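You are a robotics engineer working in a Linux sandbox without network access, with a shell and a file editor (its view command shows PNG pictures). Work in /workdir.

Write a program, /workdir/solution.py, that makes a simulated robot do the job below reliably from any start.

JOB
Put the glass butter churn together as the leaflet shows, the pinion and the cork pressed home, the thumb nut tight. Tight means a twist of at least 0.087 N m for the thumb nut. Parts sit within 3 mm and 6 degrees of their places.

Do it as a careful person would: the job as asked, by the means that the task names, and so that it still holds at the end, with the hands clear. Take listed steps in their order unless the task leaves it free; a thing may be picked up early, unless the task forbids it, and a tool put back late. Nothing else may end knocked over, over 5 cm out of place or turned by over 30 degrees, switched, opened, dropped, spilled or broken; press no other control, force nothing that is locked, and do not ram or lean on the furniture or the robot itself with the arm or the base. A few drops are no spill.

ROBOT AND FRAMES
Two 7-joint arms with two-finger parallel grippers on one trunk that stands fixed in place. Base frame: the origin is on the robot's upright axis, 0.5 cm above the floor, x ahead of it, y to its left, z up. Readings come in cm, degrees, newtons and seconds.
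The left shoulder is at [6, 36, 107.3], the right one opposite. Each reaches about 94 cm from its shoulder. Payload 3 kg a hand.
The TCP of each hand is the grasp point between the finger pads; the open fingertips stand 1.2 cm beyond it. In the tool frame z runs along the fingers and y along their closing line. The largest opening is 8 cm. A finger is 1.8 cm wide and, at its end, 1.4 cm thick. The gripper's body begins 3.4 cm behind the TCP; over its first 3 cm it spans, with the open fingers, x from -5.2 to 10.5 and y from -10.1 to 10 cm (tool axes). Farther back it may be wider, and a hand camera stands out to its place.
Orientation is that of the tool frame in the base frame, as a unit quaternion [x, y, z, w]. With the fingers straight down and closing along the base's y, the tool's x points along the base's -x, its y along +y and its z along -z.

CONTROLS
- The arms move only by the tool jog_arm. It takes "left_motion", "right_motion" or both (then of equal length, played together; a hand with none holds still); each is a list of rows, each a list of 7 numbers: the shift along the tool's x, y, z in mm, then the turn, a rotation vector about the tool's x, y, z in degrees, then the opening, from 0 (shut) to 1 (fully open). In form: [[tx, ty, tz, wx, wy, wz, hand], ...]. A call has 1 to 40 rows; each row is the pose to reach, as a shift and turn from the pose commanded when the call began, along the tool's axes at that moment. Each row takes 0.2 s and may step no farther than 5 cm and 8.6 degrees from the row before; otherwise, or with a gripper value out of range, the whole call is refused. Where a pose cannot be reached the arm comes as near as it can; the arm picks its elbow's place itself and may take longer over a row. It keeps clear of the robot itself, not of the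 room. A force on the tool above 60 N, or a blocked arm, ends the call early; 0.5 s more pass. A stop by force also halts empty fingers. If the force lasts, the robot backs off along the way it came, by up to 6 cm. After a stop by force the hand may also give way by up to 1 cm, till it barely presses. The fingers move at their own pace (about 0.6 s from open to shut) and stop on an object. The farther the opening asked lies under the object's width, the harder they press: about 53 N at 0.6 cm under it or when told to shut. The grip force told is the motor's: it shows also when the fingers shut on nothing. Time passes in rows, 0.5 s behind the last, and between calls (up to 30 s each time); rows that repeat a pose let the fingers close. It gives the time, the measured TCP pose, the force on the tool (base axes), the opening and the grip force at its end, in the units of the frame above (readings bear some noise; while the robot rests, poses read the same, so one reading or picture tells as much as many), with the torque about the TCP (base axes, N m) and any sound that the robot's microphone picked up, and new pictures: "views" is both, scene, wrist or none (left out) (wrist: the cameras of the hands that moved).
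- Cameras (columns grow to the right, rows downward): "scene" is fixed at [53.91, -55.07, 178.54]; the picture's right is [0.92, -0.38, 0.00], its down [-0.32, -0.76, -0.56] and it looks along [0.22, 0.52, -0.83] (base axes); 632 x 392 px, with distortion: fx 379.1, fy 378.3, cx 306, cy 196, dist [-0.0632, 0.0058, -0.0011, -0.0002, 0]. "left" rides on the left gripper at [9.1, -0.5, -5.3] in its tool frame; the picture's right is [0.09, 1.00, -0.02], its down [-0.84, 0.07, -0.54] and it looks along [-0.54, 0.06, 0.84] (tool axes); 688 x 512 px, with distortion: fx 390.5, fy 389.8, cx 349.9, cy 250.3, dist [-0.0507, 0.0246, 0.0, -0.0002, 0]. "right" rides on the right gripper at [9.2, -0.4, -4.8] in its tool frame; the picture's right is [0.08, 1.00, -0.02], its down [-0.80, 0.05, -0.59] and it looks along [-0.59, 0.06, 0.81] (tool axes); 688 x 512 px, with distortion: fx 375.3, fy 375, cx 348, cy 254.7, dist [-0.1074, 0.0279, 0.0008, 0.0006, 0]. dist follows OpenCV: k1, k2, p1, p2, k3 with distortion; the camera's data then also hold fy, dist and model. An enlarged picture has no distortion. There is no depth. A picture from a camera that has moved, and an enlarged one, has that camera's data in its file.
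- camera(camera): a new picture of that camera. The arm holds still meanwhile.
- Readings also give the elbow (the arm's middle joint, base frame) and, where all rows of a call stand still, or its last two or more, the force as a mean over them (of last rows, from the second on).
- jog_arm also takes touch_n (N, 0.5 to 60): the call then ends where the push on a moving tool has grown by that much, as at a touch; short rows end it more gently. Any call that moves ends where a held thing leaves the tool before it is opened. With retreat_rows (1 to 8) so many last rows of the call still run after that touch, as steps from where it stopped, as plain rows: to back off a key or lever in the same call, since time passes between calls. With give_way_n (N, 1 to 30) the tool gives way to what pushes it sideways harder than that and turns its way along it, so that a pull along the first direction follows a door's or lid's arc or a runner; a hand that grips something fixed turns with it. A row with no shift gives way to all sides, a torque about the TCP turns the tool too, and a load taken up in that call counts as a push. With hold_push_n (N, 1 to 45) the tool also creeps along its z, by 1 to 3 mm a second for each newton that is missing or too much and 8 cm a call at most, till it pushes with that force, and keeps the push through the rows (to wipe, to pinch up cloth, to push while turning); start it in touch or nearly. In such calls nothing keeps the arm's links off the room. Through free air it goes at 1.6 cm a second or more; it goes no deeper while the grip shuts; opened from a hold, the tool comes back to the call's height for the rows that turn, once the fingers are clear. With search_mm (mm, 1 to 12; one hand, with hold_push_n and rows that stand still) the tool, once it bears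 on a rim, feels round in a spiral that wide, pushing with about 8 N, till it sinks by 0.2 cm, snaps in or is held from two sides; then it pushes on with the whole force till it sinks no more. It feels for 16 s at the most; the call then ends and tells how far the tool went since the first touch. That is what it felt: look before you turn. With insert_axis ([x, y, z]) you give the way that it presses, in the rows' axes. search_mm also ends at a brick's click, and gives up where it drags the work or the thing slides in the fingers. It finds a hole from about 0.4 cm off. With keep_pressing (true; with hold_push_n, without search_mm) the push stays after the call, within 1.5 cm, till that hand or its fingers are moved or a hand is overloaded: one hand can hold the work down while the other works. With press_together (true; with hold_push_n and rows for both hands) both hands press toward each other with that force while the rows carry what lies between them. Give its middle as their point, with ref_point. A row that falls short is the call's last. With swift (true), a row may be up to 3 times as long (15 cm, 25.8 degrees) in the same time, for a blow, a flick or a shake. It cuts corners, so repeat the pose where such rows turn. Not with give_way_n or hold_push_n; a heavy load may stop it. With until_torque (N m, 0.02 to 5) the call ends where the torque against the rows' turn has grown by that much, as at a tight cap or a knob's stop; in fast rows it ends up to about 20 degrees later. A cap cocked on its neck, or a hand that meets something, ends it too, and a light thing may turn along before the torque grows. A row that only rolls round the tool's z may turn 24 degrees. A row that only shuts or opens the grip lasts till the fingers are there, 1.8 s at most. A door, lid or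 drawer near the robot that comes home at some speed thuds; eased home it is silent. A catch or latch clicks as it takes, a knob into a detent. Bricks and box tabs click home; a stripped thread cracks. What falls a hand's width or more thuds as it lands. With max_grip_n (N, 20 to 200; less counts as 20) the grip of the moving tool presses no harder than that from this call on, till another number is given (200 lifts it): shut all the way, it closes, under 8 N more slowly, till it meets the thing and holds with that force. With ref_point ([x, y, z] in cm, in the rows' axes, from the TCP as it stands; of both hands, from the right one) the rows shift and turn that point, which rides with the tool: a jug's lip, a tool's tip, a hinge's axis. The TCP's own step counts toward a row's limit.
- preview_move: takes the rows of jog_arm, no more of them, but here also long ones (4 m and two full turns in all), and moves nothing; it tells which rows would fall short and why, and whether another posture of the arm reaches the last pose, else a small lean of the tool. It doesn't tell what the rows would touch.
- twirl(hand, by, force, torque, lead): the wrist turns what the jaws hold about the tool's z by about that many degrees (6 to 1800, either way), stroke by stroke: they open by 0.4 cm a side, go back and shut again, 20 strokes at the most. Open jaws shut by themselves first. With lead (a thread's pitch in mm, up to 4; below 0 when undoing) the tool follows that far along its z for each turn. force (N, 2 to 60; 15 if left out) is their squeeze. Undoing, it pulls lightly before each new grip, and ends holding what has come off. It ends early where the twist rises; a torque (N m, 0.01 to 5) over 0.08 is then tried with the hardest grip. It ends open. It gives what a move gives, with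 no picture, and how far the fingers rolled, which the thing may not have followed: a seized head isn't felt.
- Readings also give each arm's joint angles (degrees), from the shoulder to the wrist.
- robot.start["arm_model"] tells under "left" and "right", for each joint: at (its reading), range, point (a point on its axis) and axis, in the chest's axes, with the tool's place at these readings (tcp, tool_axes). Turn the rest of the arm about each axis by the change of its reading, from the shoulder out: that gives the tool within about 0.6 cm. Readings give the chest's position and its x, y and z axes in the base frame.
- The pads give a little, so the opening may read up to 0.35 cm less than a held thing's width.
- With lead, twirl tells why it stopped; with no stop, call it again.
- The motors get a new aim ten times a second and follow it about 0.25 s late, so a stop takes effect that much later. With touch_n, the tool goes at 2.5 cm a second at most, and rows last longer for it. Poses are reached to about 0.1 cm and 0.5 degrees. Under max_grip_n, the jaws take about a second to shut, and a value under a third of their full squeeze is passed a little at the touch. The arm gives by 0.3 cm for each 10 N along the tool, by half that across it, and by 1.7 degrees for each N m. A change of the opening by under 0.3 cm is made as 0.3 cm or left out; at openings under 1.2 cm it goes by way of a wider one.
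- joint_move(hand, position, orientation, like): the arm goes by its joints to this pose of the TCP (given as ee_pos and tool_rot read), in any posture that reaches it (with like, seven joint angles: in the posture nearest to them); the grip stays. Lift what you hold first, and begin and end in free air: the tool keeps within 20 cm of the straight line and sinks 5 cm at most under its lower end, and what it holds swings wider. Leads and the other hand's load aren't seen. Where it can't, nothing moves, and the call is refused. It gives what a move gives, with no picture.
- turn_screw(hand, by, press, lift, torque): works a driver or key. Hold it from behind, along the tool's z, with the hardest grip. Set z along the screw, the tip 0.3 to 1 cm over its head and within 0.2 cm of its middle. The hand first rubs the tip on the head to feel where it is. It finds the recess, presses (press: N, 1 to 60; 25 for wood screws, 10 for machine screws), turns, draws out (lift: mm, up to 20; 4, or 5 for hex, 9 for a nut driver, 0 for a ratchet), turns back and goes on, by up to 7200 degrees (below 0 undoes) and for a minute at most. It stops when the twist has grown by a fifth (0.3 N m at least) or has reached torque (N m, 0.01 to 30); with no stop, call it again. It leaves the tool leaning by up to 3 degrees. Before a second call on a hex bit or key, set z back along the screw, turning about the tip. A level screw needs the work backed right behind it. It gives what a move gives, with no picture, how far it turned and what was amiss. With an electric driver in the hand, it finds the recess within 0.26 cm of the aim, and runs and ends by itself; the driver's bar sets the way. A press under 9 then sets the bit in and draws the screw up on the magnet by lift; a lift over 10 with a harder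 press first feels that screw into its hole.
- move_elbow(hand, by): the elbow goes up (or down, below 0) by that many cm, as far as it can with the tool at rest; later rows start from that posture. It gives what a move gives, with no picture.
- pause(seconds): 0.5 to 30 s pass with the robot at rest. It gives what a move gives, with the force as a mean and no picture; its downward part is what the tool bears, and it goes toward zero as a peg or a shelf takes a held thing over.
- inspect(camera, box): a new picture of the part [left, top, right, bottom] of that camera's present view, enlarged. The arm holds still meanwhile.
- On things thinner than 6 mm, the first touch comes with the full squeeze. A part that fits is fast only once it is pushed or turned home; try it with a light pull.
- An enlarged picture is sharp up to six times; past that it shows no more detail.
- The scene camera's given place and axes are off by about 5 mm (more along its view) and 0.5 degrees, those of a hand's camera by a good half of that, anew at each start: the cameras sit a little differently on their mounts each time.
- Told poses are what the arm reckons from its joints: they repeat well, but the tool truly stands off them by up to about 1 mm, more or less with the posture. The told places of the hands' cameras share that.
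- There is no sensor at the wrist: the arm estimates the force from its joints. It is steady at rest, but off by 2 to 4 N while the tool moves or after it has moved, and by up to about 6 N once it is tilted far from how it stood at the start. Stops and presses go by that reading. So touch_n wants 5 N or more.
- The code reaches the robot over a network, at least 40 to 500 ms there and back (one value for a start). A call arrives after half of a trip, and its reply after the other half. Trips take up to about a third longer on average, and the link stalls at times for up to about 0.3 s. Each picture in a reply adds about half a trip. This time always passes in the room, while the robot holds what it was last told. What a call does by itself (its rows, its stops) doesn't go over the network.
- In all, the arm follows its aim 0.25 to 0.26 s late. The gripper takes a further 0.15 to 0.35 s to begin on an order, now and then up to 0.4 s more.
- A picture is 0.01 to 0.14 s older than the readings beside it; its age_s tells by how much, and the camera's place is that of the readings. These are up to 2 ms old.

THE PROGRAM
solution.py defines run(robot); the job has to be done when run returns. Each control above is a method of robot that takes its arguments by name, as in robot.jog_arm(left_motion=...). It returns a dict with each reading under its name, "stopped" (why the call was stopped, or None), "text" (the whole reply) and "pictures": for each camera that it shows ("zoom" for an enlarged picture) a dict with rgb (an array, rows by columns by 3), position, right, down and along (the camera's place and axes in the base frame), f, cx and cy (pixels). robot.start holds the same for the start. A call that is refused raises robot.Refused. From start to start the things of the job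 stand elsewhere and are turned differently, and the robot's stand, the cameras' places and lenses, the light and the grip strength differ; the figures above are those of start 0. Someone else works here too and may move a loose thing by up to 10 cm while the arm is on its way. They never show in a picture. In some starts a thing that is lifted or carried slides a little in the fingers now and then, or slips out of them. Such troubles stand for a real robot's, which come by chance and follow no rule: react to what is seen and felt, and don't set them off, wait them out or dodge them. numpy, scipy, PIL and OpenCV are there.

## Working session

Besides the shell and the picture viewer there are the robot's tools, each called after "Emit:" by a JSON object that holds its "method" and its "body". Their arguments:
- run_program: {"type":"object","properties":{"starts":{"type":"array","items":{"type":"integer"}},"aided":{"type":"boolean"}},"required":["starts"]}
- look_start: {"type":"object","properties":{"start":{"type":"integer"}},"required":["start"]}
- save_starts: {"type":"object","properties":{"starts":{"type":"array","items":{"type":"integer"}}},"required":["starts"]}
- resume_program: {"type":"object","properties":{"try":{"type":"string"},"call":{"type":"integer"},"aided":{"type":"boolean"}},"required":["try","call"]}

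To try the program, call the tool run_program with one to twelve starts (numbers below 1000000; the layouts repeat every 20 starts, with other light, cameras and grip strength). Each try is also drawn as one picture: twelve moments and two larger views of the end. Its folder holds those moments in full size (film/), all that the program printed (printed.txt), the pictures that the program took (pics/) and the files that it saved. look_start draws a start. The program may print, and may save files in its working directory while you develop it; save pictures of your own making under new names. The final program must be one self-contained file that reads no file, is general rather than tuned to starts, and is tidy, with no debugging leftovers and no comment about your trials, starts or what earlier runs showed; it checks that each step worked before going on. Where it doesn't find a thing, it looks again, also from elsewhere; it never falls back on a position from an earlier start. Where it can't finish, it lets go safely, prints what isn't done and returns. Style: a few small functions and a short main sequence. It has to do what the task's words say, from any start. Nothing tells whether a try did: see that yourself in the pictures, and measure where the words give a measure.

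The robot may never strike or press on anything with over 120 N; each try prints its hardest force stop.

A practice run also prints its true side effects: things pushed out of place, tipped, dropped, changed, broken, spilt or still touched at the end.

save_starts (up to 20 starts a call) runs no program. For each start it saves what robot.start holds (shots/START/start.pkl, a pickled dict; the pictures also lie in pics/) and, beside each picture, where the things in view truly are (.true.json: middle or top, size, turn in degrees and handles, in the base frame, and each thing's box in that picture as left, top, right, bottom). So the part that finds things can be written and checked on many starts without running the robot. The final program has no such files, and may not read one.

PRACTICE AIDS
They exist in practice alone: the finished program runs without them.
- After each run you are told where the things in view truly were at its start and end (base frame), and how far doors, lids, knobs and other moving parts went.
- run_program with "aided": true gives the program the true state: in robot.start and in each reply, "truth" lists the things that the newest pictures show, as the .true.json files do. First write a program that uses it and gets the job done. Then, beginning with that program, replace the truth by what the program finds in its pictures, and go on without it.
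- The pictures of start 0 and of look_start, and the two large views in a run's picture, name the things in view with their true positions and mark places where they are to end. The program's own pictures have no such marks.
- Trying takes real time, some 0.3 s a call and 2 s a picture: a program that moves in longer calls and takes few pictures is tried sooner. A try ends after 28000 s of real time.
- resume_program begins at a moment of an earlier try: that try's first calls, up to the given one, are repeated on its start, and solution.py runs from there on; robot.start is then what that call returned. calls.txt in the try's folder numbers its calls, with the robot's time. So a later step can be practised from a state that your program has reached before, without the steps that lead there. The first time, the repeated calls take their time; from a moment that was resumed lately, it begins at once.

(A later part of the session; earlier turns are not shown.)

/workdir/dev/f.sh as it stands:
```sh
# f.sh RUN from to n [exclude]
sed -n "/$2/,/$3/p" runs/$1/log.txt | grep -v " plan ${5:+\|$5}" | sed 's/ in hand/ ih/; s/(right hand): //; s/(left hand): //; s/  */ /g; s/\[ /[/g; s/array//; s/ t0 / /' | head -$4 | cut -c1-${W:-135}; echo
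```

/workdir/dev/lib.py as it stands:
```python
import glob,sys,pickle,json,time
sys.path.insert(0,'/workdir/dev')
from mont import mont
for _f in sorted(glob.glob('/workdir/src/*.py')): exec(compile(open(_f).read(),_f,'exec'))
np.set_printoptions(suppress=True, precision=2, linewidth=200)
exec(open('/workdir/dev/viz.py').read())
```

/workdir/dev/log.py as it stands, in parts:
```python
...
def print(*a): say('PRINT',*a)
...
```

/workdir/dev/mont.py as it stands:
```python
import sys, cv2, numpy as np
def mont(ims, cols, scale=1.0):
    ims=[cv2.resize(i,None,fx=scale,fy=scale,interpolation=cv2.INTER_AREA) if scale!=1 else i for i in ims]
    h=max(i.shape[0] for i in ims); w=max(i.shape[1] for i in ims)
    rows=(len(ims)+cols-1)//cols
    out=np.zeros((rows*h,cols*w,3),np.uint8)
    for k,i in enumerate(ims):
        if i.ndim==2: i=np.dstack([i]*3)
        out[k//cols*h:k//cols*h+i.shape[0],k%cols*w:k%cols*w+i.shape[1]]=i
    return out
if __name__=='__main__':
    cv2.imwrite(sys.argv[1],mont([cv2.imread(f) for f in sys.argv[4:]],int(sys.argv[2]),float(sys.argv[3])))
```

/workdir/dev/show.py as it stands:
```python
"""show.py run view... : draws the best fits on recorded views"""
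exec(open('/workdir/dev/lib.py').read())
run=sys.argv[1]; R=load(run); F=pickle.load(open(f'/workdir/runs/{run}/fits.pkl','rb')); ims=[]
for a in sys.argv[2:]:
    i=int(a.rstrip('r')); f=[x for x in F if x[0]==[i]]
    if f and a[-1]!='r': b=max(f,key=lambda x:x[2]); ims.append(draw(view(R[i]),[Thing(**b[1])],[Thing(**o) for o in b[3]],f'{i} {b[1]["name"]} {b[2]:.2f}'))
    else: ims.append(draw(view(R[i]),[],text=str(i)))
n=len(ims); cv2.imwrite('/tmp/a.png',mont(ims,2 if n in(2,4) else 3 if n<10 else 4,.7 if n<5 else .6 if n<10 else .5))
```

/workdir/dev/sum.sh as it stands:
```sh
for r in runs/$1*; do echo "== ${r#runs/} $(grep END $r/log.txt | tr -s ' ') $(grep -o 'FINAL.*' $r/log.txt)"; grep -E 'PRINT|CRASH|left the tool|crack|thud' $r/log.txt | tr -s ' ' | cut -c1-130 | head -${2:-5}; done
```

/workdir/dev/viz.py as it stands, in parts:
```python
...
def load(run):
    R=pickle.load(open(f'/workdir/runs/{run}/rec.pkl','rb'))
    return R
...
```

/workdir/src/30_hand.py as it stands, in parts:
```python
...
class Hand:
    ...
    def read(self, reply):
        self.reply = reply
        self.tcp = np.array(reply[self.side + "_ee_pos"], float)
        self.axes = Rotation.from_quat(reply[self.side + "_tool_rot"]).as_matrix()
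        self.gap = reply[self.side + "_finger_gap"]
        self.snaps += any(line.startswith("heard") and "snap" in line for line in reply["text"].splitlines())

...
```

Emit:
{"method": "run_program", "body": {"starts": [56,61,62,63,65,68,70,73], "aided": true}}

```text
start 56: the program ran to its end; ended at 880 s after 704 calls; force stops 0; side effects: none; picture: runs/029_start56/film.png
truly, at the start (base frame, cm): butter churn jar middle [67.9, -10.8, 101.8], turned -161.0 degrees; churn paddle middle [73.3, 20.7, 104.7], turned -81.0 degrees; churn lid middle [65.8, 8.5, 99.0], turned -146.0 degrees; crank wheel middle [68.8, -34.2, 100.4], turned 159.0 degrees; steel washer middle [73.1, -42.5, 97.1], turned 9.0 degrees; cork bung middle [70.4, -24.2, 97.3], turned 9.0 degrees; brass pinion middle [62.1, -25.6, 96.8], turned 168.0 degrees; thumb nut middle [64.0, -45.4, 96.8], turned 84.0 degrees; churn lid board middle [70.0, 13.9, 96.6], turned -101.0 degrees; churn gear board middle [67.0, -34.5, 95.9], turned -81.0 degrees
truly, at the end (base frame, cm): butter churn jar middle [66.4, -9.6, 101.8], turned -173.0 degrees; churn paddle middle [65.2, -9.8, 105.4], turned -125.0 degrees; churn lid middle [66.0, -9.7, 111.7], turned 7.0 degrees; crank wheel middle [70.9, -9.0, 114.6], turned 7.0 degrees; cork bung middle [55.0, -21.8, 95.8], turned 87.0 degrees; brass pinion middle [66.2, -9.6, 113.0], turned 163.0 degrees; thumb nut middle [70.6, -9.1, 113.9], turned 84.0 degrees; churn gear board middle [67.0, -34.5, 95.9], turned -81.0 degrees; churn lid board middle [70.0, 13.9, 96.6], turned -101.0 degrees; apple ring middle [84.7, -37.2, 95.2], turned -7.0 degrees; apple ring middle [84.3, -45.0, 95.1], turned -7.0 degrees; apple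 ring middle [85.1, -29.3, 95.1], turned -7.0 degrees; lettuce heart middle [94.7, 36.0, 97.5], turned -7.0 degrees; fruit dryer heat dial middle [96.0, -39.0, 98.0], turned to 0.0 degrees (shut 0.0, open 210.0); lettuce heart middle [95.6, 44.6, 97.7], turned -7.0 degrees
truly, parts that move: fruit dryer heat dial turns from 0 (shut) to 210 (open) degrees: 0 at the start, 0 to 0 on the way, 0 at the end; linen unit top drawer slides from 0 (shut) to 627 (open) mm: 0 at the start, 0 to 0 on the way, 0 at the end; larder cupboard drawer slides from 0 (shut) to 627 (open) mm: 0 at the start, 0 to 0 on the way, 0 at the end; fruit dryer top tray slides from 0 (shut) to 180 (open) mm: 0 at the start, 0 to 0 on the way, 0 at the end; fruit dryer middle tray slides from 0 (shut) to 180 (open) mm: 0 at the start, 0 to 0 on the way, 0 at the end; fruit dryer bottom tray slides from 0 (shut) to 180 (open) mm: 0 at the start, 0 to 0 on the way, 0 at the end

start 61: the program ran to its end; ended at 818 s after 670 calls; force stops 0; side effects: none; picture: runs/029_start61/film.png
truly, at the start (base frame, cm): butter churn jar middle [72.4, -10.7, 103.5], turned 59.0 degrees; churn paddle middle [74.7, 30.7, 106.3], turned 137.0 degrees; churn lid middle [69.2, 15.9, 100.6], turned 177.0 degrees; crank wheel middle [70.7, -38.3, 102.1], turned 142.0 degrees; steel washer middle [72.6, -47.9, 98.8], turned -8.0 degrees; cork bung middle [75.2, -28.7, 98.9], turned 153.0 degrees; brass pinion middle [65.3, -30.1, 98.5], turned -171.0 degrees; thumb nut middle [63.2, -48.0, 98.4], turned -80.0 degrees; churn gear board middle [68.8, -38.1, 97.5], turned -98.0 degrees; churn lid board middle [70.4, 23.6, 98.3], turned -93.0 degrees
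truly, at the end (base frame, cm): butter churn jar middle [70.6, -8.0, 103.5], turned 30.0 degrees; churn paddle middle [70.2, -7.4, 106.6], turned 76.0 degrees; churn lid middle [70.7, -8.0, 112.9], turned -24.0 degrees; crank wheel middle [74.9, -10.0, 116.4], turned -9.0 degrees; brass pinion middle [70.8, -8.2, 114.2], turned 175.0 degrees; thumb nut middle [74.8, -9.9, 115.6], turned -63.0 degrees; churn gear board middle [68.8, -38.1, 97.5], turned -98.0 degrees; churn lid board middle [70.4, 23.6, 98.3], turned -93.0 degrees; apple ring middle [88.4, -33.9, 96.8], turned -4.0 degrees; apple ring middle [88.3, -42.0, 96.8], turned -4.0 degrees; apple ring middle [88.2, -24.3, 96.8], turned -27.0 degrees; lettuce heart middle [95.6, 41.8, 99.4], turned -3.0 degrees
truly, parts that move: linen unit top drawer slides from 0 (shut) to 647 (open) mm: 0 at the start, 0 to 0 on the way, 0 at the end; larder cupboard drawer slides from 0 (shut) to 647 (open) mm: 0 at the start, 0 to 0 on the way, 0 at the end; fruit dryer heat dial turns from 0 (shut) to 210 (open) degrees: 0 at the start, 0 to 0 on the way, 0 at the end; fruit dryer top tray slides from 0 (shut) to 176 (open) mm: 0 at the start, 0 to 0 on the way, 0 at the end; fruit dryer middle tray slides from 0 (shut) to 176 (open) mm: 0 at the start, 0 to 0 on the way, 0 at the end; fruit dryer bottom tray slides from 0 (shut) to 176 (open) mm: 0 at the start, 0 to 0 on the way, 0 at the end

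start 62: the program ran to its end; ended at 731 s after 577 calls; force stops 0; side effects: none; picture: runs/029_start62/film.png
truly, at the start (base frame, cm): butter churn jar middle [70.9, -4.0, 103.2], turned 153.0 degrees; churn paddle middle [77.5, 30.5, 106.1], turned -87.0 degrees; churn lid middle [71.7, 17.0, 100.2], turned -3.0 degrees; crank wheel middle [72.1, -28.7, 101.7], turned 153.0 degrees; steel washer middle [76.2, -38.7, 98.2], turned 3.0 degrees; cork bung middle [75.0, -17.2, 98.4], turned -167.0 degrees; brass pinion middle [63.4, -16.2, 97.9], turned 35.0 degrees; thumb nut middle [66.1, -36.0, 97.9], turned 50.0 degrees; churn lid board middle [72.5, 24.6, 97.7], turned -102.0 degrees
truly, at the end (base frame, cm): butter churn jar middle [70.3, -2.7, 103.2], turned 142.0 degrees; churn paddle middle [70.3, -2.7, 106.1], turned -124.0 degrees; churn lid middle [70.4, -2.7, 112.8], turned 1.0 degrees; crank wheel middle [75.4, -2.6, 116.7], turned 16.0 degrees; cork bung middle [67.0, -2.8, 111.8], turned 156.0 degrees; brass pinion middle [70.3, -2.7, 114.2], turned 37.0 degrees; thumb nut middle [75.3, -2.6, 115.9], turned -168.0 degrees; churn gear board middle [69.9, -28.8, 96.9], turned -87.0 degrees; churn lid board middle [72.5, 24.6, 97.7], turned -102.0 degrees; apple ring middle [88.4, -35.1, 96.2], turned -4.0 degrees; apple ring middle [88.4, -27.0, 96.1], turned 176.0 degrees; apple ring middle [88.3, -19.0, 96.1], turned -4.0 degrees; lettuce heart middle [94.7, 48.1, 98.7], turned -2.0 degrees
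truly, parts that move: linen unit top drawer slides from 0 (shut) to 644 (open) mm: 0 at the start, 0 to 0 on the way, 0 at the end; larder cupboard drawer slides from 0 (shut) to 644 (open) mm: 0 at the start, 0 to 0 on the way, 0 at the end; fruit dryer heat dial turns from 0 (shut) to 210 (open) degrees: 0 at the start, 0 to 0 on the way, 0 at the end; fruit dryer top tray slides from 0 (shut) to 191 (open) mm: 0 at the start, 0 to 0 on the way, 0 at the end; fruit dryer middle tray slides from 0 (shut) to 191 (open) mm: 0 at the start, 0 to 0 on the way, 0 at the end; fruit dryer bottom tray slides from 0 (shut) to 191 (open) mm: 0 at the start, 0 to 0 on the way, 0 at the end

start 63: the program ran to its end; ended at 1098 s after 783 calls; force stops 0; side effects: churn bung was dropped, not set down; picture: runs/029_start63/film.png
truly, at the start (base frame, cm): butter churn jar middle [75.6, 15.9, 89.8], turned -29.0 degrees; churn paddle middle [83.0, 39.8, 92.4], turned -91.0 degrees; churn lid middle [75.5, 28.1, 87.2], turned 144.0 degrees; crank wheel middle [78.5, -13.4, 88.5], turned 164.0 degrees; steel washer middle [83.0, -20.4, 85.5], turned 14.0 degrees; cork bung middle [79.0, -4.4, 85.6], turned 14.0 degrees; brass pinion middle [72.5, -7.6, 85.2], turned 72.0 degrees; thumb nut middle [72.1, -21.7, 85.2], turned 152.0 degrees; churn gear board middle [76.9, -13.9, 84.3], turned -76.0 degrees; apple ring middle [93.2, -15.6, 83.6], turned -2.0 degrees; apple ring middle [93.0, -8.6, 83.6], turned -2.0 degrees; churn lid board middle [79.1, 34.3, 85.0], turned -111.0 degrees
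truly, at the end (base frame, cm): butter churn jar middle [76.0, 17.1, 89.8], turned -40.0 degrees; churn paddle middle [76.0, 17.2, 92.4], turned -118.0 degrees; churn lid middle [76.0, 17.2, 98.3], turned -25.0 degrees; crank wheel middle [79.5, 15.6, 101.7], turned -33.0 degrees; cork bung middle [64.4, 18.8, 84.3], turned -80.0 degrees; brass pinion middle [76.0, 17.2, 99.5], turned 77.0 degrees; thumb nut middle [79.4, 15.6, 101.0], turned 33.0 degrees; churn lid board middle [79.1, 34.3, 85.0], turned -111.0 degrees; churn gear board middle [76.9, -13.9, 84.3], turned -76.0 degrees; breakfast bowl middle [96.7, 29.1, 86.7], turned -2.0 degrees
truly, parts that move: kitchen scale tare button slides from 0 (shut) to 2 (open) mm: -0 at the start, -0 to -0 on the way, -0 at the end; linen unit top drawer slides from 0 (shut) to 560 (open) mm: 0 at the start, 0 to 0 on the way, 0 at the end; larder cupboard drawer slides from 0 (shut) to 560 (open) mm: 0 at the start, 0 to 0 on the way, 0 at the end; salad spinner crank turns from 0 (shut) to 360 (open) degrees: -0 at the start, -0 to -0 on the way, -0 at the end; fruit dryer heat dial turns from 0 (shut) to 210 (open) degrees: 0 at the start, 0 to 0 on the way, 0 at the end; fruit dryer bottom tray slides from 0 (shut) to 168 (open) mm: 0 at the start, 0 to 0 on the way, 0 at the end; fruit dryer top tray slides from 0 (shut) to 168 (open) mm: 0 at the start, 0 to 0 on the way, 0 at the end; fruit dryer middle tray slides from 0 (shut) to 168 (open) mm: 0 at the start, 0 to 0 on the way, 0 at the end

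start 65: the program ran to its end; ended at 879 s after 582 calls; force stops 0; side effects: none; picture: runs/029_start65/film.png
truly, at the start (base frame, cm): butter churn jar middle [70.0, 9.9, 103.2], turned -34.0 degrees; churn paddle middle [69.8, 50.2, 106.1], turned -3.0 degrees; churn lid middle [65.9, 32.9, 100.3], turned -1.0 degrees; crank wheel middle [69.6, -19.1, 101.8], turned 153.0 degrees; steel washer middle [73.6, -29.0, 98.5], turned 3.0 degrees; cork bung middle [72.4, -7.8, 98.6], turned -25.0 degrees; brass pinion middle [60.7, -9.3, 98.2], turned -42.0 degrees; thumb nut middle [64.7, -28.2, 98.1], turned 134.0 degrees; churn lid board middle [67.5, 40.0, 98.0], turned -93.0 degrees; churn gear board middle [67.4, -19.3, 97.2], turned -87.0 degrees; breakfast bowl middle [89.2, 31.4, 99.7], turned 3.0 degrees
truly, at the end (base frame, cm): butter churn jar middle [70.1, 11.4, 103.2], turned -45.0 degrees; churn paddle middle [70.1, 11.4, 106.1], turned -49.0 degrees; churn lid middle [70.1, 11.5, 112.5], turned -26.0 degrees; crank wheel middle [74.6, 9.4, 116.3], turned -13.0 degrees; cork bung middle [67.1, 13.0, 111.6], turned -70.0 degrees; brass pinion middle [70.1, 11.4, 113.8], turned -43.0 degrees; thumb nut middle [74.4, 9.4, 115.5], turned -152.0 degrees; churn lid board middle [67.5, 40.0, 98.0], turned -93.0 degrees; churn gear board middle [67.4, -19.3, 97.2], turned -87.0 degrees; breakfast bowl middle [89.2, 31.4, 99.7], turned 3.0 degrees; apple ring middle [89.7, -19.8, 96.5], turned 3.0 degrees
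truly, parts that move: linen unit top drawer slides from 0 (shut) to 639 (open) mm: 0 at the start, 0 to 0 on the way, 0 at the end; salad spinner crank turns from 0 (shut) to 360 (open) degrees: -0 at the start, -0 to -0 on the way, -0 at the end; larder cupboard drawer slides from 0 (shut) to 639 (open) mm: 0 at the start, 0 to 0 on the way, 0 at the end; fruit dryer heat dial turns from 0 (shut) to 210 (open) degrees: 0 at the start, 0 to 0 on the way, 0 at the end; fruit dryer middle tray slides from 0 (shut) to 193 (open) mm: 0 at the start, 0 to 0 on the way, 0 at the end; fruit dryer bottom tray slides from 0 (shut) to 193 (open) mm: 0 at the start, 0 to 0 on the way, 0 at the end; fruit dryer top tray slides from 0 (shut) to 193 (open) mm: 0 at the start, 0 to 0 on the way, 0 at the end

start 68: the program ran to its end; ended at 1131 s after 873 calls; force stops 0; side effects: none; picture: runs/029_start68/film.png
truly, at the start (base frame, cm): butter churn jar middle [75.7, -1.8, 97.9], turned 17.0 degrees; churn paddle middle [69.6, 40.9, 100.4], turned -165.0 degrees; churn lid middle [65.0, 23.1, 95.3], turned -114.0 degrees; crank wheel middle [71.6, -24.2, 96.7], turned 146.0 degrees; steel washer middle [74.3, -34.3, 93.7], turned -4.0 degrees; cork bung middle [75.8, -13.6, 93.8], turned 146.0 degrees; brass pinion middle [65.1, -16.4, 93.4], turned 22.0 degrees; thumb nut middle [64.6, -30.5, 93.4], turned 25.0 degrees; churn gear board middle [69.5, -24.1, 92.6], turned -94.0 degrees; apple ring middle [87.0, -20.7, 92.0], turned -3.0 degrees
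truly, at the end (base frame, cm): butter churn jar middle [75.7, 1.7, 97.9], turned -4.0 degrees; churn paddle middle [75.7, 1.7, 100.4], turned 144.0 degrees; churn lid middle [75.8, 1.6, 106.1], turned -28.0 degrees; crank wheel middle [80.1, -0.6, 109.5], turned -19.0 degrees; steel washer middle [80.0, -0.6, 107.8], turned -15.0 degrees; cork bung middle [72.9, 3.2, 105.3], turned 89.0 degrees; brass pinion middle [75.8, 1.7, 107.3], turned 11.0 degrees; thumb nut middle [80.0, -0.6, 108.8], turned -109.0 degrees; churn lid board middle [68.6, 30.8, 93.3], turned -93.0 degrees; churn gear board middle [69.7, -24.1, 92.6], turned -95.0 degrees; apple ring middle [87.1, -28.4, 91.9], turned 177.0 degrees; apple ring middle [87.0, -20.7, 92.0], turned -3.0 degrees; breakfast bowl middle [91.6, 20.6, 95.3], turned -3.0 degrees; lettuce heart middle [92.0, 51.9, 94.4], turned -2.0 degrees; apple ring middle [86.9, -13.0, 91.9], turned -3.0 degrees
truly, parts that move: kitchen scale tare button slides from 0 (shut) to 2 (open) mm: -0 at the start, -0 to -0 on the way, -0 at the end; fruit dryer heat dial turns from 0 (shut) to 210 (open) degrees: 0 at the start, 0 to 0 on the way, 0 at the end; fruit dryer top tray slides from 0 (shut) to 171 (open) mm: 0 at the start, 0 to 0 on the way, 0 at the end; larder cupboard drawer slides from 0 (shut) to 615 (open) mm: 0 at the start, 0 to 0 on the way, 0 at the end; fruit dryer bottom tray slides from 0 (shut) to 171 (open) mm: 0 at the start, 0 to 0 on the way, 0 at the end; fruit dryer middle tray slides from 0 (shut) to 171 (open) mm: -0 at the start, -0 to -0 on the way, -0 at the end

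start 70: the program ran to its end; ended at 661 s after 500 calls; force stops 0; side effects: none; picture: runs/029_start70/film.png
truly, at the start (base frame, cm): butter churn jar middle [73.8, -3.5, 91.8], turned -166.0 degrees; churn paddle middle [79.6, 23.2, 94.5], turned 20.0 degrees; churn lid middle [73.5, 14.4, 89.1], turned -83.0 degrees; crank wheel middle [73.5, -27.7, 90.4], turned 107.0 degrees; steel washer middle [78.0, -36.3, 87.3], turned -166.0 degrees; cork bung middle [77.3, -18.4, 87.5], turned 57.0 degrees; brass pinion middle [68.5, -17.9, 87.0], turned -131.0 degrees; thumb nut middle [67.6, -34.4, 87.0], turned 120.0 degrees; churn gear board middle [72.8, -28.1, 86.1], turned -88.0 degrees; churn lid board middle [74.6, 18.1, 86.8], turned -100.0 degrees
truly, at the end (base frame, cm): butter churn jar middle [73.7, -1.8, 91.8], turned 177.0 degrees; churn paddle middle [73.8, -1.8, 94.5], turned -24.0 degrees; churn lid middle [73.7, -1.8, 100.5], turned -5.0 degrees; crank wheel middle [77.9, -2.2, 104.0], turned -5.0 degrees; cork bung middle [70.8, -1.5, 99.6], turned 35.0 degrees; brass pinion middle [73.8, -1.8, 101.7], turned -149.0 degrees; thumb nut middle [77.8, -2.1, 103.3], turned -64.0 degrees; churn gear board middle [73.0, -27.9, 86.1], turned -89.0 degrees; churn lid board middle [74.6, 18.1, 86.8], turned -100.0 degrees; apple ring middle [92.8, -32.2, 85.4], turned 0.0 degrees; lettuce heart middle [94.0, 42.7, 87.6], turned 1.0 degrees; apple ring middle [92.4, -25.0, 85.4], turned 0.0 degrees; lettuce heart middle [94.0, 50.1, 87.8], turned -1.0 degrees
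truly, parts that move: linen unit top drawer slides from 0 (shut) to 574 (open) mm: 0 at the start, 0 to 0 on the way, 0 at the end; salad spinner crank turns from 0 (shut) to 360 (open) degrees: -0 at the start, -0 to -0 on the way, -0 at the end; fruit dryer heat dial turns from 0 (shut) to 210 (open) degrees: 0 at the start, 0 to 0 on the way, 0 at the end; larder cupboard drawer slides from 0 (shut) to 574 (open) mm: 0 at the start, 0 to 0 on the way, 0 at the end; fruit dryer top tray slides from 0 (shut) to 174 (open) mm: 0 at the start, 0 to 0 on the way, 0 at the end; fruit dryer middle tray slides from 0 (shut) to 174 (open) mm: 0 at the start, 0 to 0 on the way, 0 at the end; fruit dryer bottom tray slides from 0 (shut) to 174 (open) mm: 0 at the start, 0 to 0 on the way, 0 at the end

start 73: the program ran to its end; ended at 719 s after 583 calls; force stops 0; side effects: none; picture: runs/029_start73/film.png
truly, at the start (base frame, cm): butter churn jar middle [80.8, -9.3, 91.0], turned -133.0 degrees; churn paddle middle [79.3, 23.3, 93.4], turned 158.0 degrees; churn lid middle [75.7, 11.6, 88.6], turned -34.0 degrees; crank wheel middle [77.5, -35.2, 89.9], turned 143.0 degrees; steel washer middle [79.3, -44.0, 87.1], turned -7.0 degrees; cork bung middle [81.5, -26.3, 87.2], turned -7.0 degrees; brass pinion middle [73.1, -28.4, 86.8], turned -28.0 degrees; thumb nut middle [71.8, -42.8, 86.8], turned 178.0 degrees
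truly, at the end (base frame, cm): butter churn jar middle [80.9, -7.7, 91.0], turned -148.0 degrees; churn paddle middle [80.9, -7.8, 93.4], turned 128.0 degrees; churn lid middle [80.9, -7.8, 98.7], turned -6.0 degrees; crank wheel middle [85.0, -8.2, 101.9], turned -12.0 degrees; cork bung middle [78.1, -7.6, 98.2], turned -14.0 degrees; brass pinion middle [80.9, -7.8, 99.8], turned -20.0 degrees; thumb nut middle [84.9, -8.2, 101.3], turned -124.0 degrees; churn gear board middle [75.7, -35.0, 86.0], turned -97.0 degrees; churn lid board middle [77.7, 18.6, 86.7], turned -90.0 degrees; apple ring middle [94.0, -35.9, 85.4], turned 177.0 degrees; apple ring middle [93.9, -28.8, 85.5], turned -3.0 degrees
truly, parts that move: linen unit top drawer slides from 0 (shut) to 565 (open) mm: 0 at the start, 0 to 0 on the way, 0 at the end; kitchen scale tare button slides from 0 (shut) to 2 (open) mm: -0 at the start, -0 to -0 on the way, -0 at the end; fruit dryer heat dial turns from 0 (shut) to 210 (open) degrees: 0 at the start, 0 to 0 on the way, 0 at the end; fruit dryer top tray slides from 0 (shut) to 149 (open) mm: 0 at the start, 0 to 0 on the way, 0 at the end; larder cupboard drawer slides from 0 (shut) to 565 (open) mm: 0 at the start, 0 to 0 on the way, 0 at the end; fruit dryer bottom tray slides from 0 (shut) to 149 (open) mm: 0 at the start, 0 to 0 on the way, 0 at the end; fruit dryer middle tray slides from 0 (shut) to 149 (open) mm: 0 at the start, 0 to 0 on the way, 0 at the end
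```

```bash
cd /workdir; bash dev/sum.sh 029 8
```

```text
== 029_start56  879 #704 END cpu 55 pics 198 FINAL pad 1.2/+0.1/8 lid 0.4/-0.1/10 pin 0.2/+0.6/8 whe 0.8/-0.3/10 was 0.3/-0.0/10 nut 0.4/-0.1/10 cor 14.3/-14.3/90
 801 #614 PRINT trouble: the cork does not sit in its place
 824 #631 PRINT trouble: the pinion is not where it was
 830 #636 jog set() None heard: thud [ 65.14 -9.75 115.85] fz 1.0 gap 3.18
 837 #644 PRINT trouble: the cork is not where it was
 876 #701 PRINT Stopped, because could not find the cork. Not done: cork.
== 029_start61  817 #670 END cpu 53 pics 195 FINAL pad 0.7/-0.3/8 lid 0.1/-0.0/3 pin 0.2/+0.1/7 whe 0.3/-0.0/3 was 0.1/+0.2/3 nut 0.1/+0.1/3 cor 1.3/+1.1/177
 313 #267 PRINT trouble: the nut does not sit in its place
 745 #581 PRINT trouble: the cork does not sit in its place
 766 #597 PRINT trouble: the pinion is not where it was
 780 #610 PRINT trouble: the cork is not where it was
 813 #667 PRINT Stopped, because could not find the cork. Not done: cork.
== 029_start62  726 #577 END cpu 39 pics 146 FINAL pad 0.0/-0.0/0 lid 0.1/+0.0/0 pin 0.1/-0.1/0 whe 0.1/+0.1/0 was 0.0/+0.0/0 nut 0.0/+0.1/0 cor 0.0/+0.1/0
== 029_start63 1092 #783 END cpu 50 pics 174 FINAL pad 0.1/+0.0/0 lid 0.1/+0.1/0 pin 0.0/-0.0/0 whe 0.1/+0.0/0 was 0.1/+0.0/0 nut 0.0/+0.1/0 cor 9.2/-13.4/91
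 851 #626 PRINT trouble: the right hand did not arrive: out of reach
 889 #650 PRINT trouble: the right hand did not arrive: out of reach
 928 #677 PRINT trouble: the right hand did not arrive: out of reach
 965 #701 PRINT trouble: the right hand did not arrive: out of reach
1005 #725 PRINT trouble: the right hand did not arrive: out of reach
1042 #750 PRINT trouble: the right hand did not arrive: out of reach
1076 #772 PRINT trouble: the right hand did not arrive: out of reach
1076 #772 PRINT Stopped, because the right hand did not arrive: out of reach. Not done: cork.
== 029_start65  873 #582 END cpu 42 pics 147 FINAL pad 0.0/+0.0/0 lid 0.1/+0.2/0 pin 0.1/-0.1/0 whe 0.2/+0.0/0 was 0.1/+0.0/0 nut 0.0/+0.1/0 cor 0.0/+0.0/0
== 029_start68 1127 #873 END cpu 58 pics 212 FINAL pad 0.0/-0.1/0 lid 0.1/+0.2/0 pin 0.1/-0.1/0 whe 0.1/+0.0/0 was 0.0/-0.0/0 nut 0.0/+0.1/0 cor 0.1/-0.1/0
 236 #192 PRINT trouble: the lid does not go on
 417 #336 PRINT trouble: the wheel does not lie still
1030 #795 PRINT trouble: the nut is no longer between the fingers
== 029_start70  656 #500 END cpu 32 pics 119 FINAL pad 0.1/-0.0/0 lid 0.0/+0.1/0 pin 0.1/-0.1/0 whe 0.1/+0.0/0 was 0.1/-0.0/0 nut 0.1/+0.1/0 cor 0.1/-0.0/0
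== 029_start73  714 #583 END cpu 40 pics 151 FINAL pad 0.1/-0.0/0 lid 0.1/+0.0/0 pin 0.0/-0.0/0 whe 0.1/+0.1/0 was 0.0/+0.1/0 nut 0.0/+0.1/0 cor 0.1/+0.3/1
 710 #579 PRINT Stopped, because the cork does not snap home. Not done: cork.
```

```bash
cd /workdir && for r in 56 61 73; do W=170 bash dev/f.sh 029_start$r "install *cork" "recover\|END" 30; done; W=170 bash dev/f.sh 029_start62 "thread_on *cork" "recover\|END" 30
```

```text
 759 #579 > install cork
 759 #579 is_seated False 
 759 #579 > pick cork 35.44 35
 766 #583 glance cork[70.4 -24.15 96.29] y-0 t0.1 ERR[-0. 0.05 0.19] y-9 v141 (cork q0.96)
 767 #585 glance cork[70.47 -24.13 96.25] y-0 t0.6 ERR[0.07 0.07 0.15] y-9 v142 (cork q0.88)
 767 #585 examine cork[70.46 -24.13 96.19] y0 t1.7 ERR[0.06 0.07 0.09] y-9 
 770 #588 settle 0.07 1
 773 #591 check_hold cork[70.43 -24.14 98.77] y-0 t0.8 ERR[0.13 0.06 0.17] y-8 q0.82 v[143] gap 1.98 ih [-1.26 0.01 1.86]
 773 #591 > thread_on cork -1.20
 778 #595 glance pinion[67.8 -9.92 111.57] y19 t0.5 ERR[-0. 0.08 0.27] y-149 v144 (pinion q0.94)
 778 #596 find_entry [64.92 -9.7 109.67] ('q1.00 v[145]', ([64.88, -9.75, 109.51]))
 780 #599 check_hold cork[65. -9.76 114.13] y-37 t0.7 ERR[0.1 -0.06 0.13] y-9 q0.81 v[146] gap 1.98 ih [-1.28 0.03 1.9 ]
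 783 #601 settle 0.035 0
 785 #602 jog {'touch_n'} row 6 touch [64.93 -9.65 111.96] fz 2.8 gap 1.98
 787 #603 jog {'touch_n'} row 3 touch [64.93 -9.66 111.94] fz 4.2 gap 1.98
 787 #603 lower 0.63 
 789 #604 jog {'hold_push_n'} None [64.95 -9.7 111.81] fz 14.7 gap 1.98
 796 #609 jog {'hold_push_n'} None heard: snap [64.42 -9.71 111.13] fz 45.8 gap 2.0
 798 #610 press_home True 
 801 #614 glance cork[64.97 -9.68 109.19] y-37 t4.9 ERR[-0.03 0.02 0.39] y-4 t5 v147 (cork q0.96)
 801 #614 is_seated False SEAT cork [0.04 0.18 0.16] 4.9
 801 #614 PRINT trouble: the cork does not sit in its place
 801 #614 > recover 
 804 #616 > install cork
 804 #616 is_seated False SEAT cork [0.04 0.18 0.16] 4.9
 804 #616 > pick cork -5.96 35
 814 #619 glance cork[64.97 -9.59 109.2 ] y-36 t4.9 ERR[-0.03 0.11 0.4 ] y-3 t5 v148 (cork q0.95)
 815 #621 glance cork[65.05 -9.74 109.17] y-37 t4.5 ERR[0.05 -0.04 0.37] y-4 t5 v149 (cork q0.92)
 815 #621 examine cork[65.06 -9.73 109.21] y-37 t4.6 ERR[0.06 -0.03 0.41] y-4 t5 
 819 #624 settle 0.07 1

 699 #540 > install cork
 699 #540 is_seated False 
 699 #540 > pick cork 6.12 35
 705 #544 glance cork[75.2 -28.66 97.74] y0 t0.3 ERR[-0. 0.04 0.04] y-153 v134 (cork q0.86)
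 706 #546 glance cork[75.22 -28.68 97.78] y0 t0.4 ERR[0.02 0.02 0.08] y-153 v135 (cork q0.86)
 706 #546 examine cork[75.22 -28.69 97.74] y-0 t0.8 ERR[0.02 0.01 0.04] y-153 
 710 #549 settle 0.07 1
 712 #552 check_hold cork[75.19 -28.66 100.21] y0 t0.5 ERR[-0.01 -0.06 0.01] y-153 q0.86 v[136] gap 2.11 ih [-1.31 -0.02 1.87]
 712 #552 > thread_on cork -25.64
 718 #556 glance pinion[72.63 -8.65 113.02] y29 t0.8 ERR[-0.07 -0.05 0.12] y-149 v137 (pinion q0.93)
 718 #557 find_entry [69.85 -7.64 111.06] ('q1.00 v[138]', ([69.79, -7.6 , 111.1 ]))
 720 #560 check_hold cork[69.86 -7.62 115.49] y-31 t0.6 ERR[0.06 -0.02 -0.01] y-152 q0.87 v[139] gap 2.11 ih [-1.29 0.02 1.9 ]
 728 #568 settle 0.035 6
 729 #569 jog {'touch_n'} row 5 touch [69.85 -7.65 113.26] fz 0.2 gap 2.11
 730 #570 jog {'touch_n'} row 3 touch [69.84 -7.65 113.26] fz 1.1 gap 2.11
 730 #570 lower 0.52 
 733 #571 jog {'hold_push_n'} None [69.79 -7.63 113.16] fz 15.8 gap 2.11
 740 #576 jog {'hold_push_n'} None heard: snap [69.4 -7.41 112.77] fz 45.5 gap 2.08
 741 #577 press_home True 
 745 #581 glance cork[69.8 -7.66 110.51] y-31 t0.6 ERR[-0. -0.06 0.01] y-152 v140 (cork q0.94)
 745 #581 is_seated False SEAT cork [-0.1 -0.6 0.07] 0.6
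 745 #581 PRINT trouble: the cork does not sit in its place
 745 #581 > recover 
 748 #583 > install cork
 748 #583 is_seated False SEAT cork [-0.1 -0.6 0.07] 0.6
 748 #583 > pick cork -16.05 35
 756 #586 glance cork[69.78 -7.64 110.53] y-31 t0.5 ERR[-0.02 -0.04 0.03] y-152 v141 (cork q0.93)
 757 #588 glance cork[69.85 -7.6 110.51] y-31 t0.6 ERR[0.05 -0. 0.01] y-152 v142 (cork q0.86)
 757 #588 examine cork[69.89 -7.58 110.52] y-32 t3.7 ERR[0.09 0.02 0.02] y-153 
 760 #590 settle 0.07 0

 660 #536 > install cork
 660 #536 is_seated False 
 660 #536 > pick cork 7.31 35
 665 #540 glance cork[81.52 -26.29 86.15] y0 t0.3 ERR[0.02 0.01 -0.05] y7 v145 (cork q0.88)
 666 #542 glance cork[81.51 -26.29 86.14] y0 t0.3 ERR[0.01 0.01 -0.06] y7 v146 (cork q0.84)
 666 #542 examine cork[81.51 -26.29 86.14] y0 t0.3 ERR[0.01 0.01 -0.06] y7 
 668 #544 settle 0.07 0
 671 #547 check_hold cork[81.48 -26.19 88.59] y-0 t0.6 ERR[0.08 0.01 -0.01] y7 q0.82 v[147] gap 1.92 ih [-1.22 -0.01 1.75]
 671 #547 > thread_on cork -3.41
 676 #551 glance pinion[80.88 -7.84 98.99] y69 t0.5 ERR[-0.02 -0.04 -0.01] y90 v148 (pinion q0.96)
 676 #552 find_entry [78.15 -7.35 97.44] ('q1.00 v[149]', ([78.11, -7.31, 97.46]))
 678 #555 check_hold cork[78.1 -7.31 101.21] y-11 t0.5 ERR[0. -0.01 -0.09] y7 q0.87 v[150] gap 1.92 ih [-1.22 -0.01 1.72]
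 683 #560 settle 0.035 3
 684 #561 jog {'touch_n'} row 5 touch [78.19 -7.29 99.58] fz 0.3 gap 1.92
 686 #562 jog {'touch_n'} row 4 touch [78.17 -7.39 99.56] fz -0.7 gap 1.92
 686 #562 lower 0.55 
 688 #563 jog {'hold_push_n'} None [78.2 -7.3 99.49] fz 14.9 gap 1.92
 695 #568 jog {'hold_push_n'} None [77.72 -7.25 98.98] fz 44.4 gap 1.92
 703 #573 jog {'hold_push_n'} None [77.81 -7.15 98.96] fz 44.0 gap 1.92
 708 #577 press_home False 
 710 #579 PRINT Stopped, because the cork does not snap home. Not done: cork.
 714 #582 rest_at [57.94 -36.01 109.94] [-111.9, 43.8, 114.9, 141.4, -69.9, 39.6, -132.8] None
 714 #583 FINAL pad 0.1/-0.0/0 lid 0.1/+0.0/0 pin 0.0/-0.0/0 whe 0.1/+0.1/0 was 0.0/+0.1/0 nut 0.0/+0.1/0 cor 0.1/+0.3/1
 714 #583 END cpu 40 pics 151

 690 #545 > thread_on cork 8.47
 695 #549 glance pinion[70.26 -2.77 113.27] y68 t0.5 ERR[-0.04 -0.07 0.17] y31 v142 (pinion q0.94)
 695 #550 find_entry [66.93 -2.77 111.39] ('q1.00 v[143]', ([66.89, -2.82, 111.19]))
 698 #553 check_hold cork[66.97 -2.69 114.8 ] y-37 t0.1 ERR[-0.03 0.01 0.1 ] y167 q0.91 v[144] gap 2.37 ih [-1.29 0.02 2.01]
 705 #561 settle 0.035 6
 706 #562 jog {'touch_n'} row 6 touch [66.89 -2.72 113.69] fz 4.4 gap 2.37
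 708 #563 jog {'touch_n'} row 4 touch [66.87 -2.7 113.67] fz 3.8 gap 2.37
 708 #563 lower 0.57 
 710 #564 jog {'hold_push_n'} None [66.84 -2.67 113.55] fz 14.1 gap 2.37
 717 #569 jog {'hold_push_n'} None heard: snap [66.4 -2.71 112.89] fz 44.7 gap 2.37
 718 #570 press_home True 
 723 #574 glance cork[66.96 -2.81 110.68] y-37 t0.3 ERR[-0.04 -0.01 0.08] y167 v145 (cork q0.97)
 723 #574 is_seated True SEAT cork [0.09 0.18 -0.03] 0.3
 726 #576 rest_at [57.96 -35.95 120.86] [-111.3, 48.8, 126.0, 132.1, -59.4, 54.6, -140.4] None
 726 #577 FINAL pad 0.0/-0.0/0 lid 0.1/+0.0/0 pin 0.1/-0.1/0 whe 0.1/+0.1/0 was 0.0/+0.0/0 nut 0.0/+0.1/0 cor 0.0/+0.1/0
 726 #577 END cpu 39 pics 146
```

```bash
cd /workdir && python3 - <<'E'
exec(open('dev/lib.py').read())
R=load('029_start56')
for i in (144,146,147,148):
    T=R[i]['T']; print(i,[(n,T[n]['tilt'],T[n]['centre'],T[n]['yaw']) for n in ('jar','lid','cork','pinion')])
E
grep -n "^60[4-9]\|^61[0-3]" runs/029_start56/calls.txt | cut -c1-260; W=170 bash dev/f.sh 029_start61 "screwed 19" "install *cork" 60 "jog"; python3 dev/show.py 029_start56 146 147
```

```text
144 [('jar', 0, [67.8, -10.0, 101.8], -172.0), ('lid', 0, [67.8, -9.9, 111.0], -3.0), ('cork', 0, [61.2, -9.9, 112.2], -28.0), ('pinion', 0, [67.8, -10.0, 112.3], 168.0)]
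146 [('jar', 0, [67.8, -10.0, 101.8], -172.0), ('lid', 0, [67.8, -9.9, 111.0], -3.0), ('cork', 0, [64.9, -9.7, 115.2], -28.0), ('pinion', 0, [67.8, -10.0, 112.3], 168.0)]
147 [('jar', 0, [67.8, -10.0, 101.8], -172.0), ('lid', 0, [67.9, -9.9, 111.0], -4.0), ('cork', 5, [65.0, -9.7, 110.2], -33.0), ('pinion', 0, [67.8, -9.9, 112.3], 168.0)]
148 [('jar', 0, [67.8, -10.0, 101.8], -172.0), ('lid', 0, [67.9, -9.9, 111.0], -4.0), ('cork', 5, [65.0, -9.7, 110.2], -33.0), ('pinion', 0, [67.8, -9.9, 112.3], 168.0)]
604:604 788.8 s jog_arm
605:605 790.4 s jog_arm
606:606 791.8 s jog_arm
607:607 792.6 s jog_arm
608:608 793.8 s jog_arm
609:609 795.9 s jog_arm
610:610 797.5 s jog_arm
611:611 798.7 s jog_arm
612:612 799.9 s jog_arm
613:613 801.0 s jog_arm
 642 #484 churn_swing -0.14 screwed 1900 tw -0.12 gap 2.51
 644 #486 glance wheel[76.9 -10.05 112.9 ] y21 t1.0 ERR[-0.1 -0.05 0. ] y0 v115 (wheel q0.82)
 644 #486 churn_swing -0.16 screwed 1915 tw -0.29 gap 2.51
 645 #488 glance wheel[76.88 -10.03 112.88] y21 t0.9 ERR[-0.12 -0.03 -0.02] y0 v116 (wheel q0.65)
 645 #488 churn_swing -0.17 screwed 1930 tw -0.24 gap 2.51
 647 #490 glance wheel[76.86 -10.04 112.89] y21 t1.3 ERR[-0.14 -0.04 -0.01] y0 v117 (wheel q0.70)
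 647 #490 churn_swing -0.07 screwed 1945 tw -0.09 gap 2.51
 657 #497 glance wheel[76.95 -10.04 112.91] y21 t1.3 ERR[-0.05 -0.04 0.01] y0 v118 (wheel q0.80)
 657 #497 churn_swing 0.41 screwed 1960 tw -0.3 gap 2.54
 658 #499 glance wheel[76.93 -10.04 112.9 ] y21 t1.2 ERR[-0.07 -0.04 0. ] y0 v119 (wheel q0.78)
 658 #499 churn_swing -0.02 screwed 1975 tw -0.15 gap 2.54
 660 #501 glance wheel[76.94 -10.04 112.89] y21 t1.0 ERR[-0.06 -0.04 -0.01] y0 v120 (wheel q0.76)
 660 #501 churn_swing -0.09 screwed 1990 tw -0.27 gap 2.54
 661 #503 glance wheel[76.92 -10.05 112.88] y21 t0.9 ERR[-0.08 -0.05 -0.02] y0 v121 (wheel q0.63)
 661 #503 churn_swing -0.02 screwed 2005 tw -0.4 gap 2.54
 663 #505 glance wheel[76.86 -10.05 112.89] y21 t1.5 ERR[-0.14 -0.05 -0.01] y0 v122 (wheel q0.65)
 663 #505 churn_swing -0.33 screwed 2020 tw -0.34 gap 2.54
 672 #511 glance wheel[76.9 -10.05 112.95] y21 t1.4 ERR[-0.1 -0.05 0.05] y-1 v123 (wheel q0.77)
 672 #511 churn_swing 0.19 screwed 2035 tw -0.31 gap 2.44
 673 #513 glance wheel[76.91 -10.04 112.9 ] y21 t1.1 ERR[-0.09 -0.04 -0. ] y-1 v124 (wheel q0.80)
 673 #513 churn_swing -0.12 screwed 2050 tw -0.04 gap 2.44
 674 #515 glance wheel[76.88 -10.03 112.88] y22 t0.9 ERR[-0.12 -0.03 -0.02] y-0 v125 (wheel q0.80)
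 674 #515 churn_swing -0.10 screwed 2065 tw -0.09 gap 2.41
 676 #517 glance wheel[76.9 -10.04 112.9 ] y22 t0.9 ERR[-0.1 -0.04 -0. ] y-0 v126 (wheel q0.62)
 676 #517 churn_swing -0.03 screwed 2080 tw -0.12 gap 2.41
 678 #519 glance wheel[76.82 -10.03 112.88] y22 t1.5 ERR[-0.08 -0.03 -0.02] y-0 v127 (wheel q0.65)
 678 #519 churn_swing -0.15 screwed 2095 tw -0.27 gap 2.41
 687 #526 glance wheel[76.9 -10.04 112.91] y21 t1.4 ERR[-0.1 -0.04 0.01] y-1 v128 (wheel q0.75)
 687 #526 churn_swing 0.30 screwed 2110 tw -0.14 gap 2.48
 689 #528 glance wheel[76.88 -10.03 112.91] y21 t1.2 ERR[-0.12 -0.03 0.01] y0 v129 (wheel q0.79)
 689 #528 churn_swing 0.03 screwed 2125 tw -0.05 gap 2.48
 690 #530 glance wheel[76.78 -9.92 112.9 ] y9 t1.2 ERR[-0.12 -0.02 0. ] y-0 v130 (wheel q0.79)
 690 #530 churn_swing 12.55 screwed 2140 tw 0.04 gap 2.48
 692 #532 glance wheel[76.77 -9.9 112.9 ] y-6 t1.1 ERR[-0.13 -0. -0. ] y-0 v131 (wheel q0.78)
 692 #532 churn_swing 15.04 screwed 2142 tw 0.06 gap 2.48
 698 #538 glance pinion[72.67 -8.55 113.04] y29 t0.8 ERR[-0.03 0.05 0.14] y-149 v132 (pinion q0.98)
 699 #540 glance wheel[76.84 -9.96 112.92] y-7 t1.3 ERR[-0.16 0.04 0.02] y0 v133 (wheel q0.79)
 699 #540 behold_churn -23.39 
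 699 #540 > install cork
```

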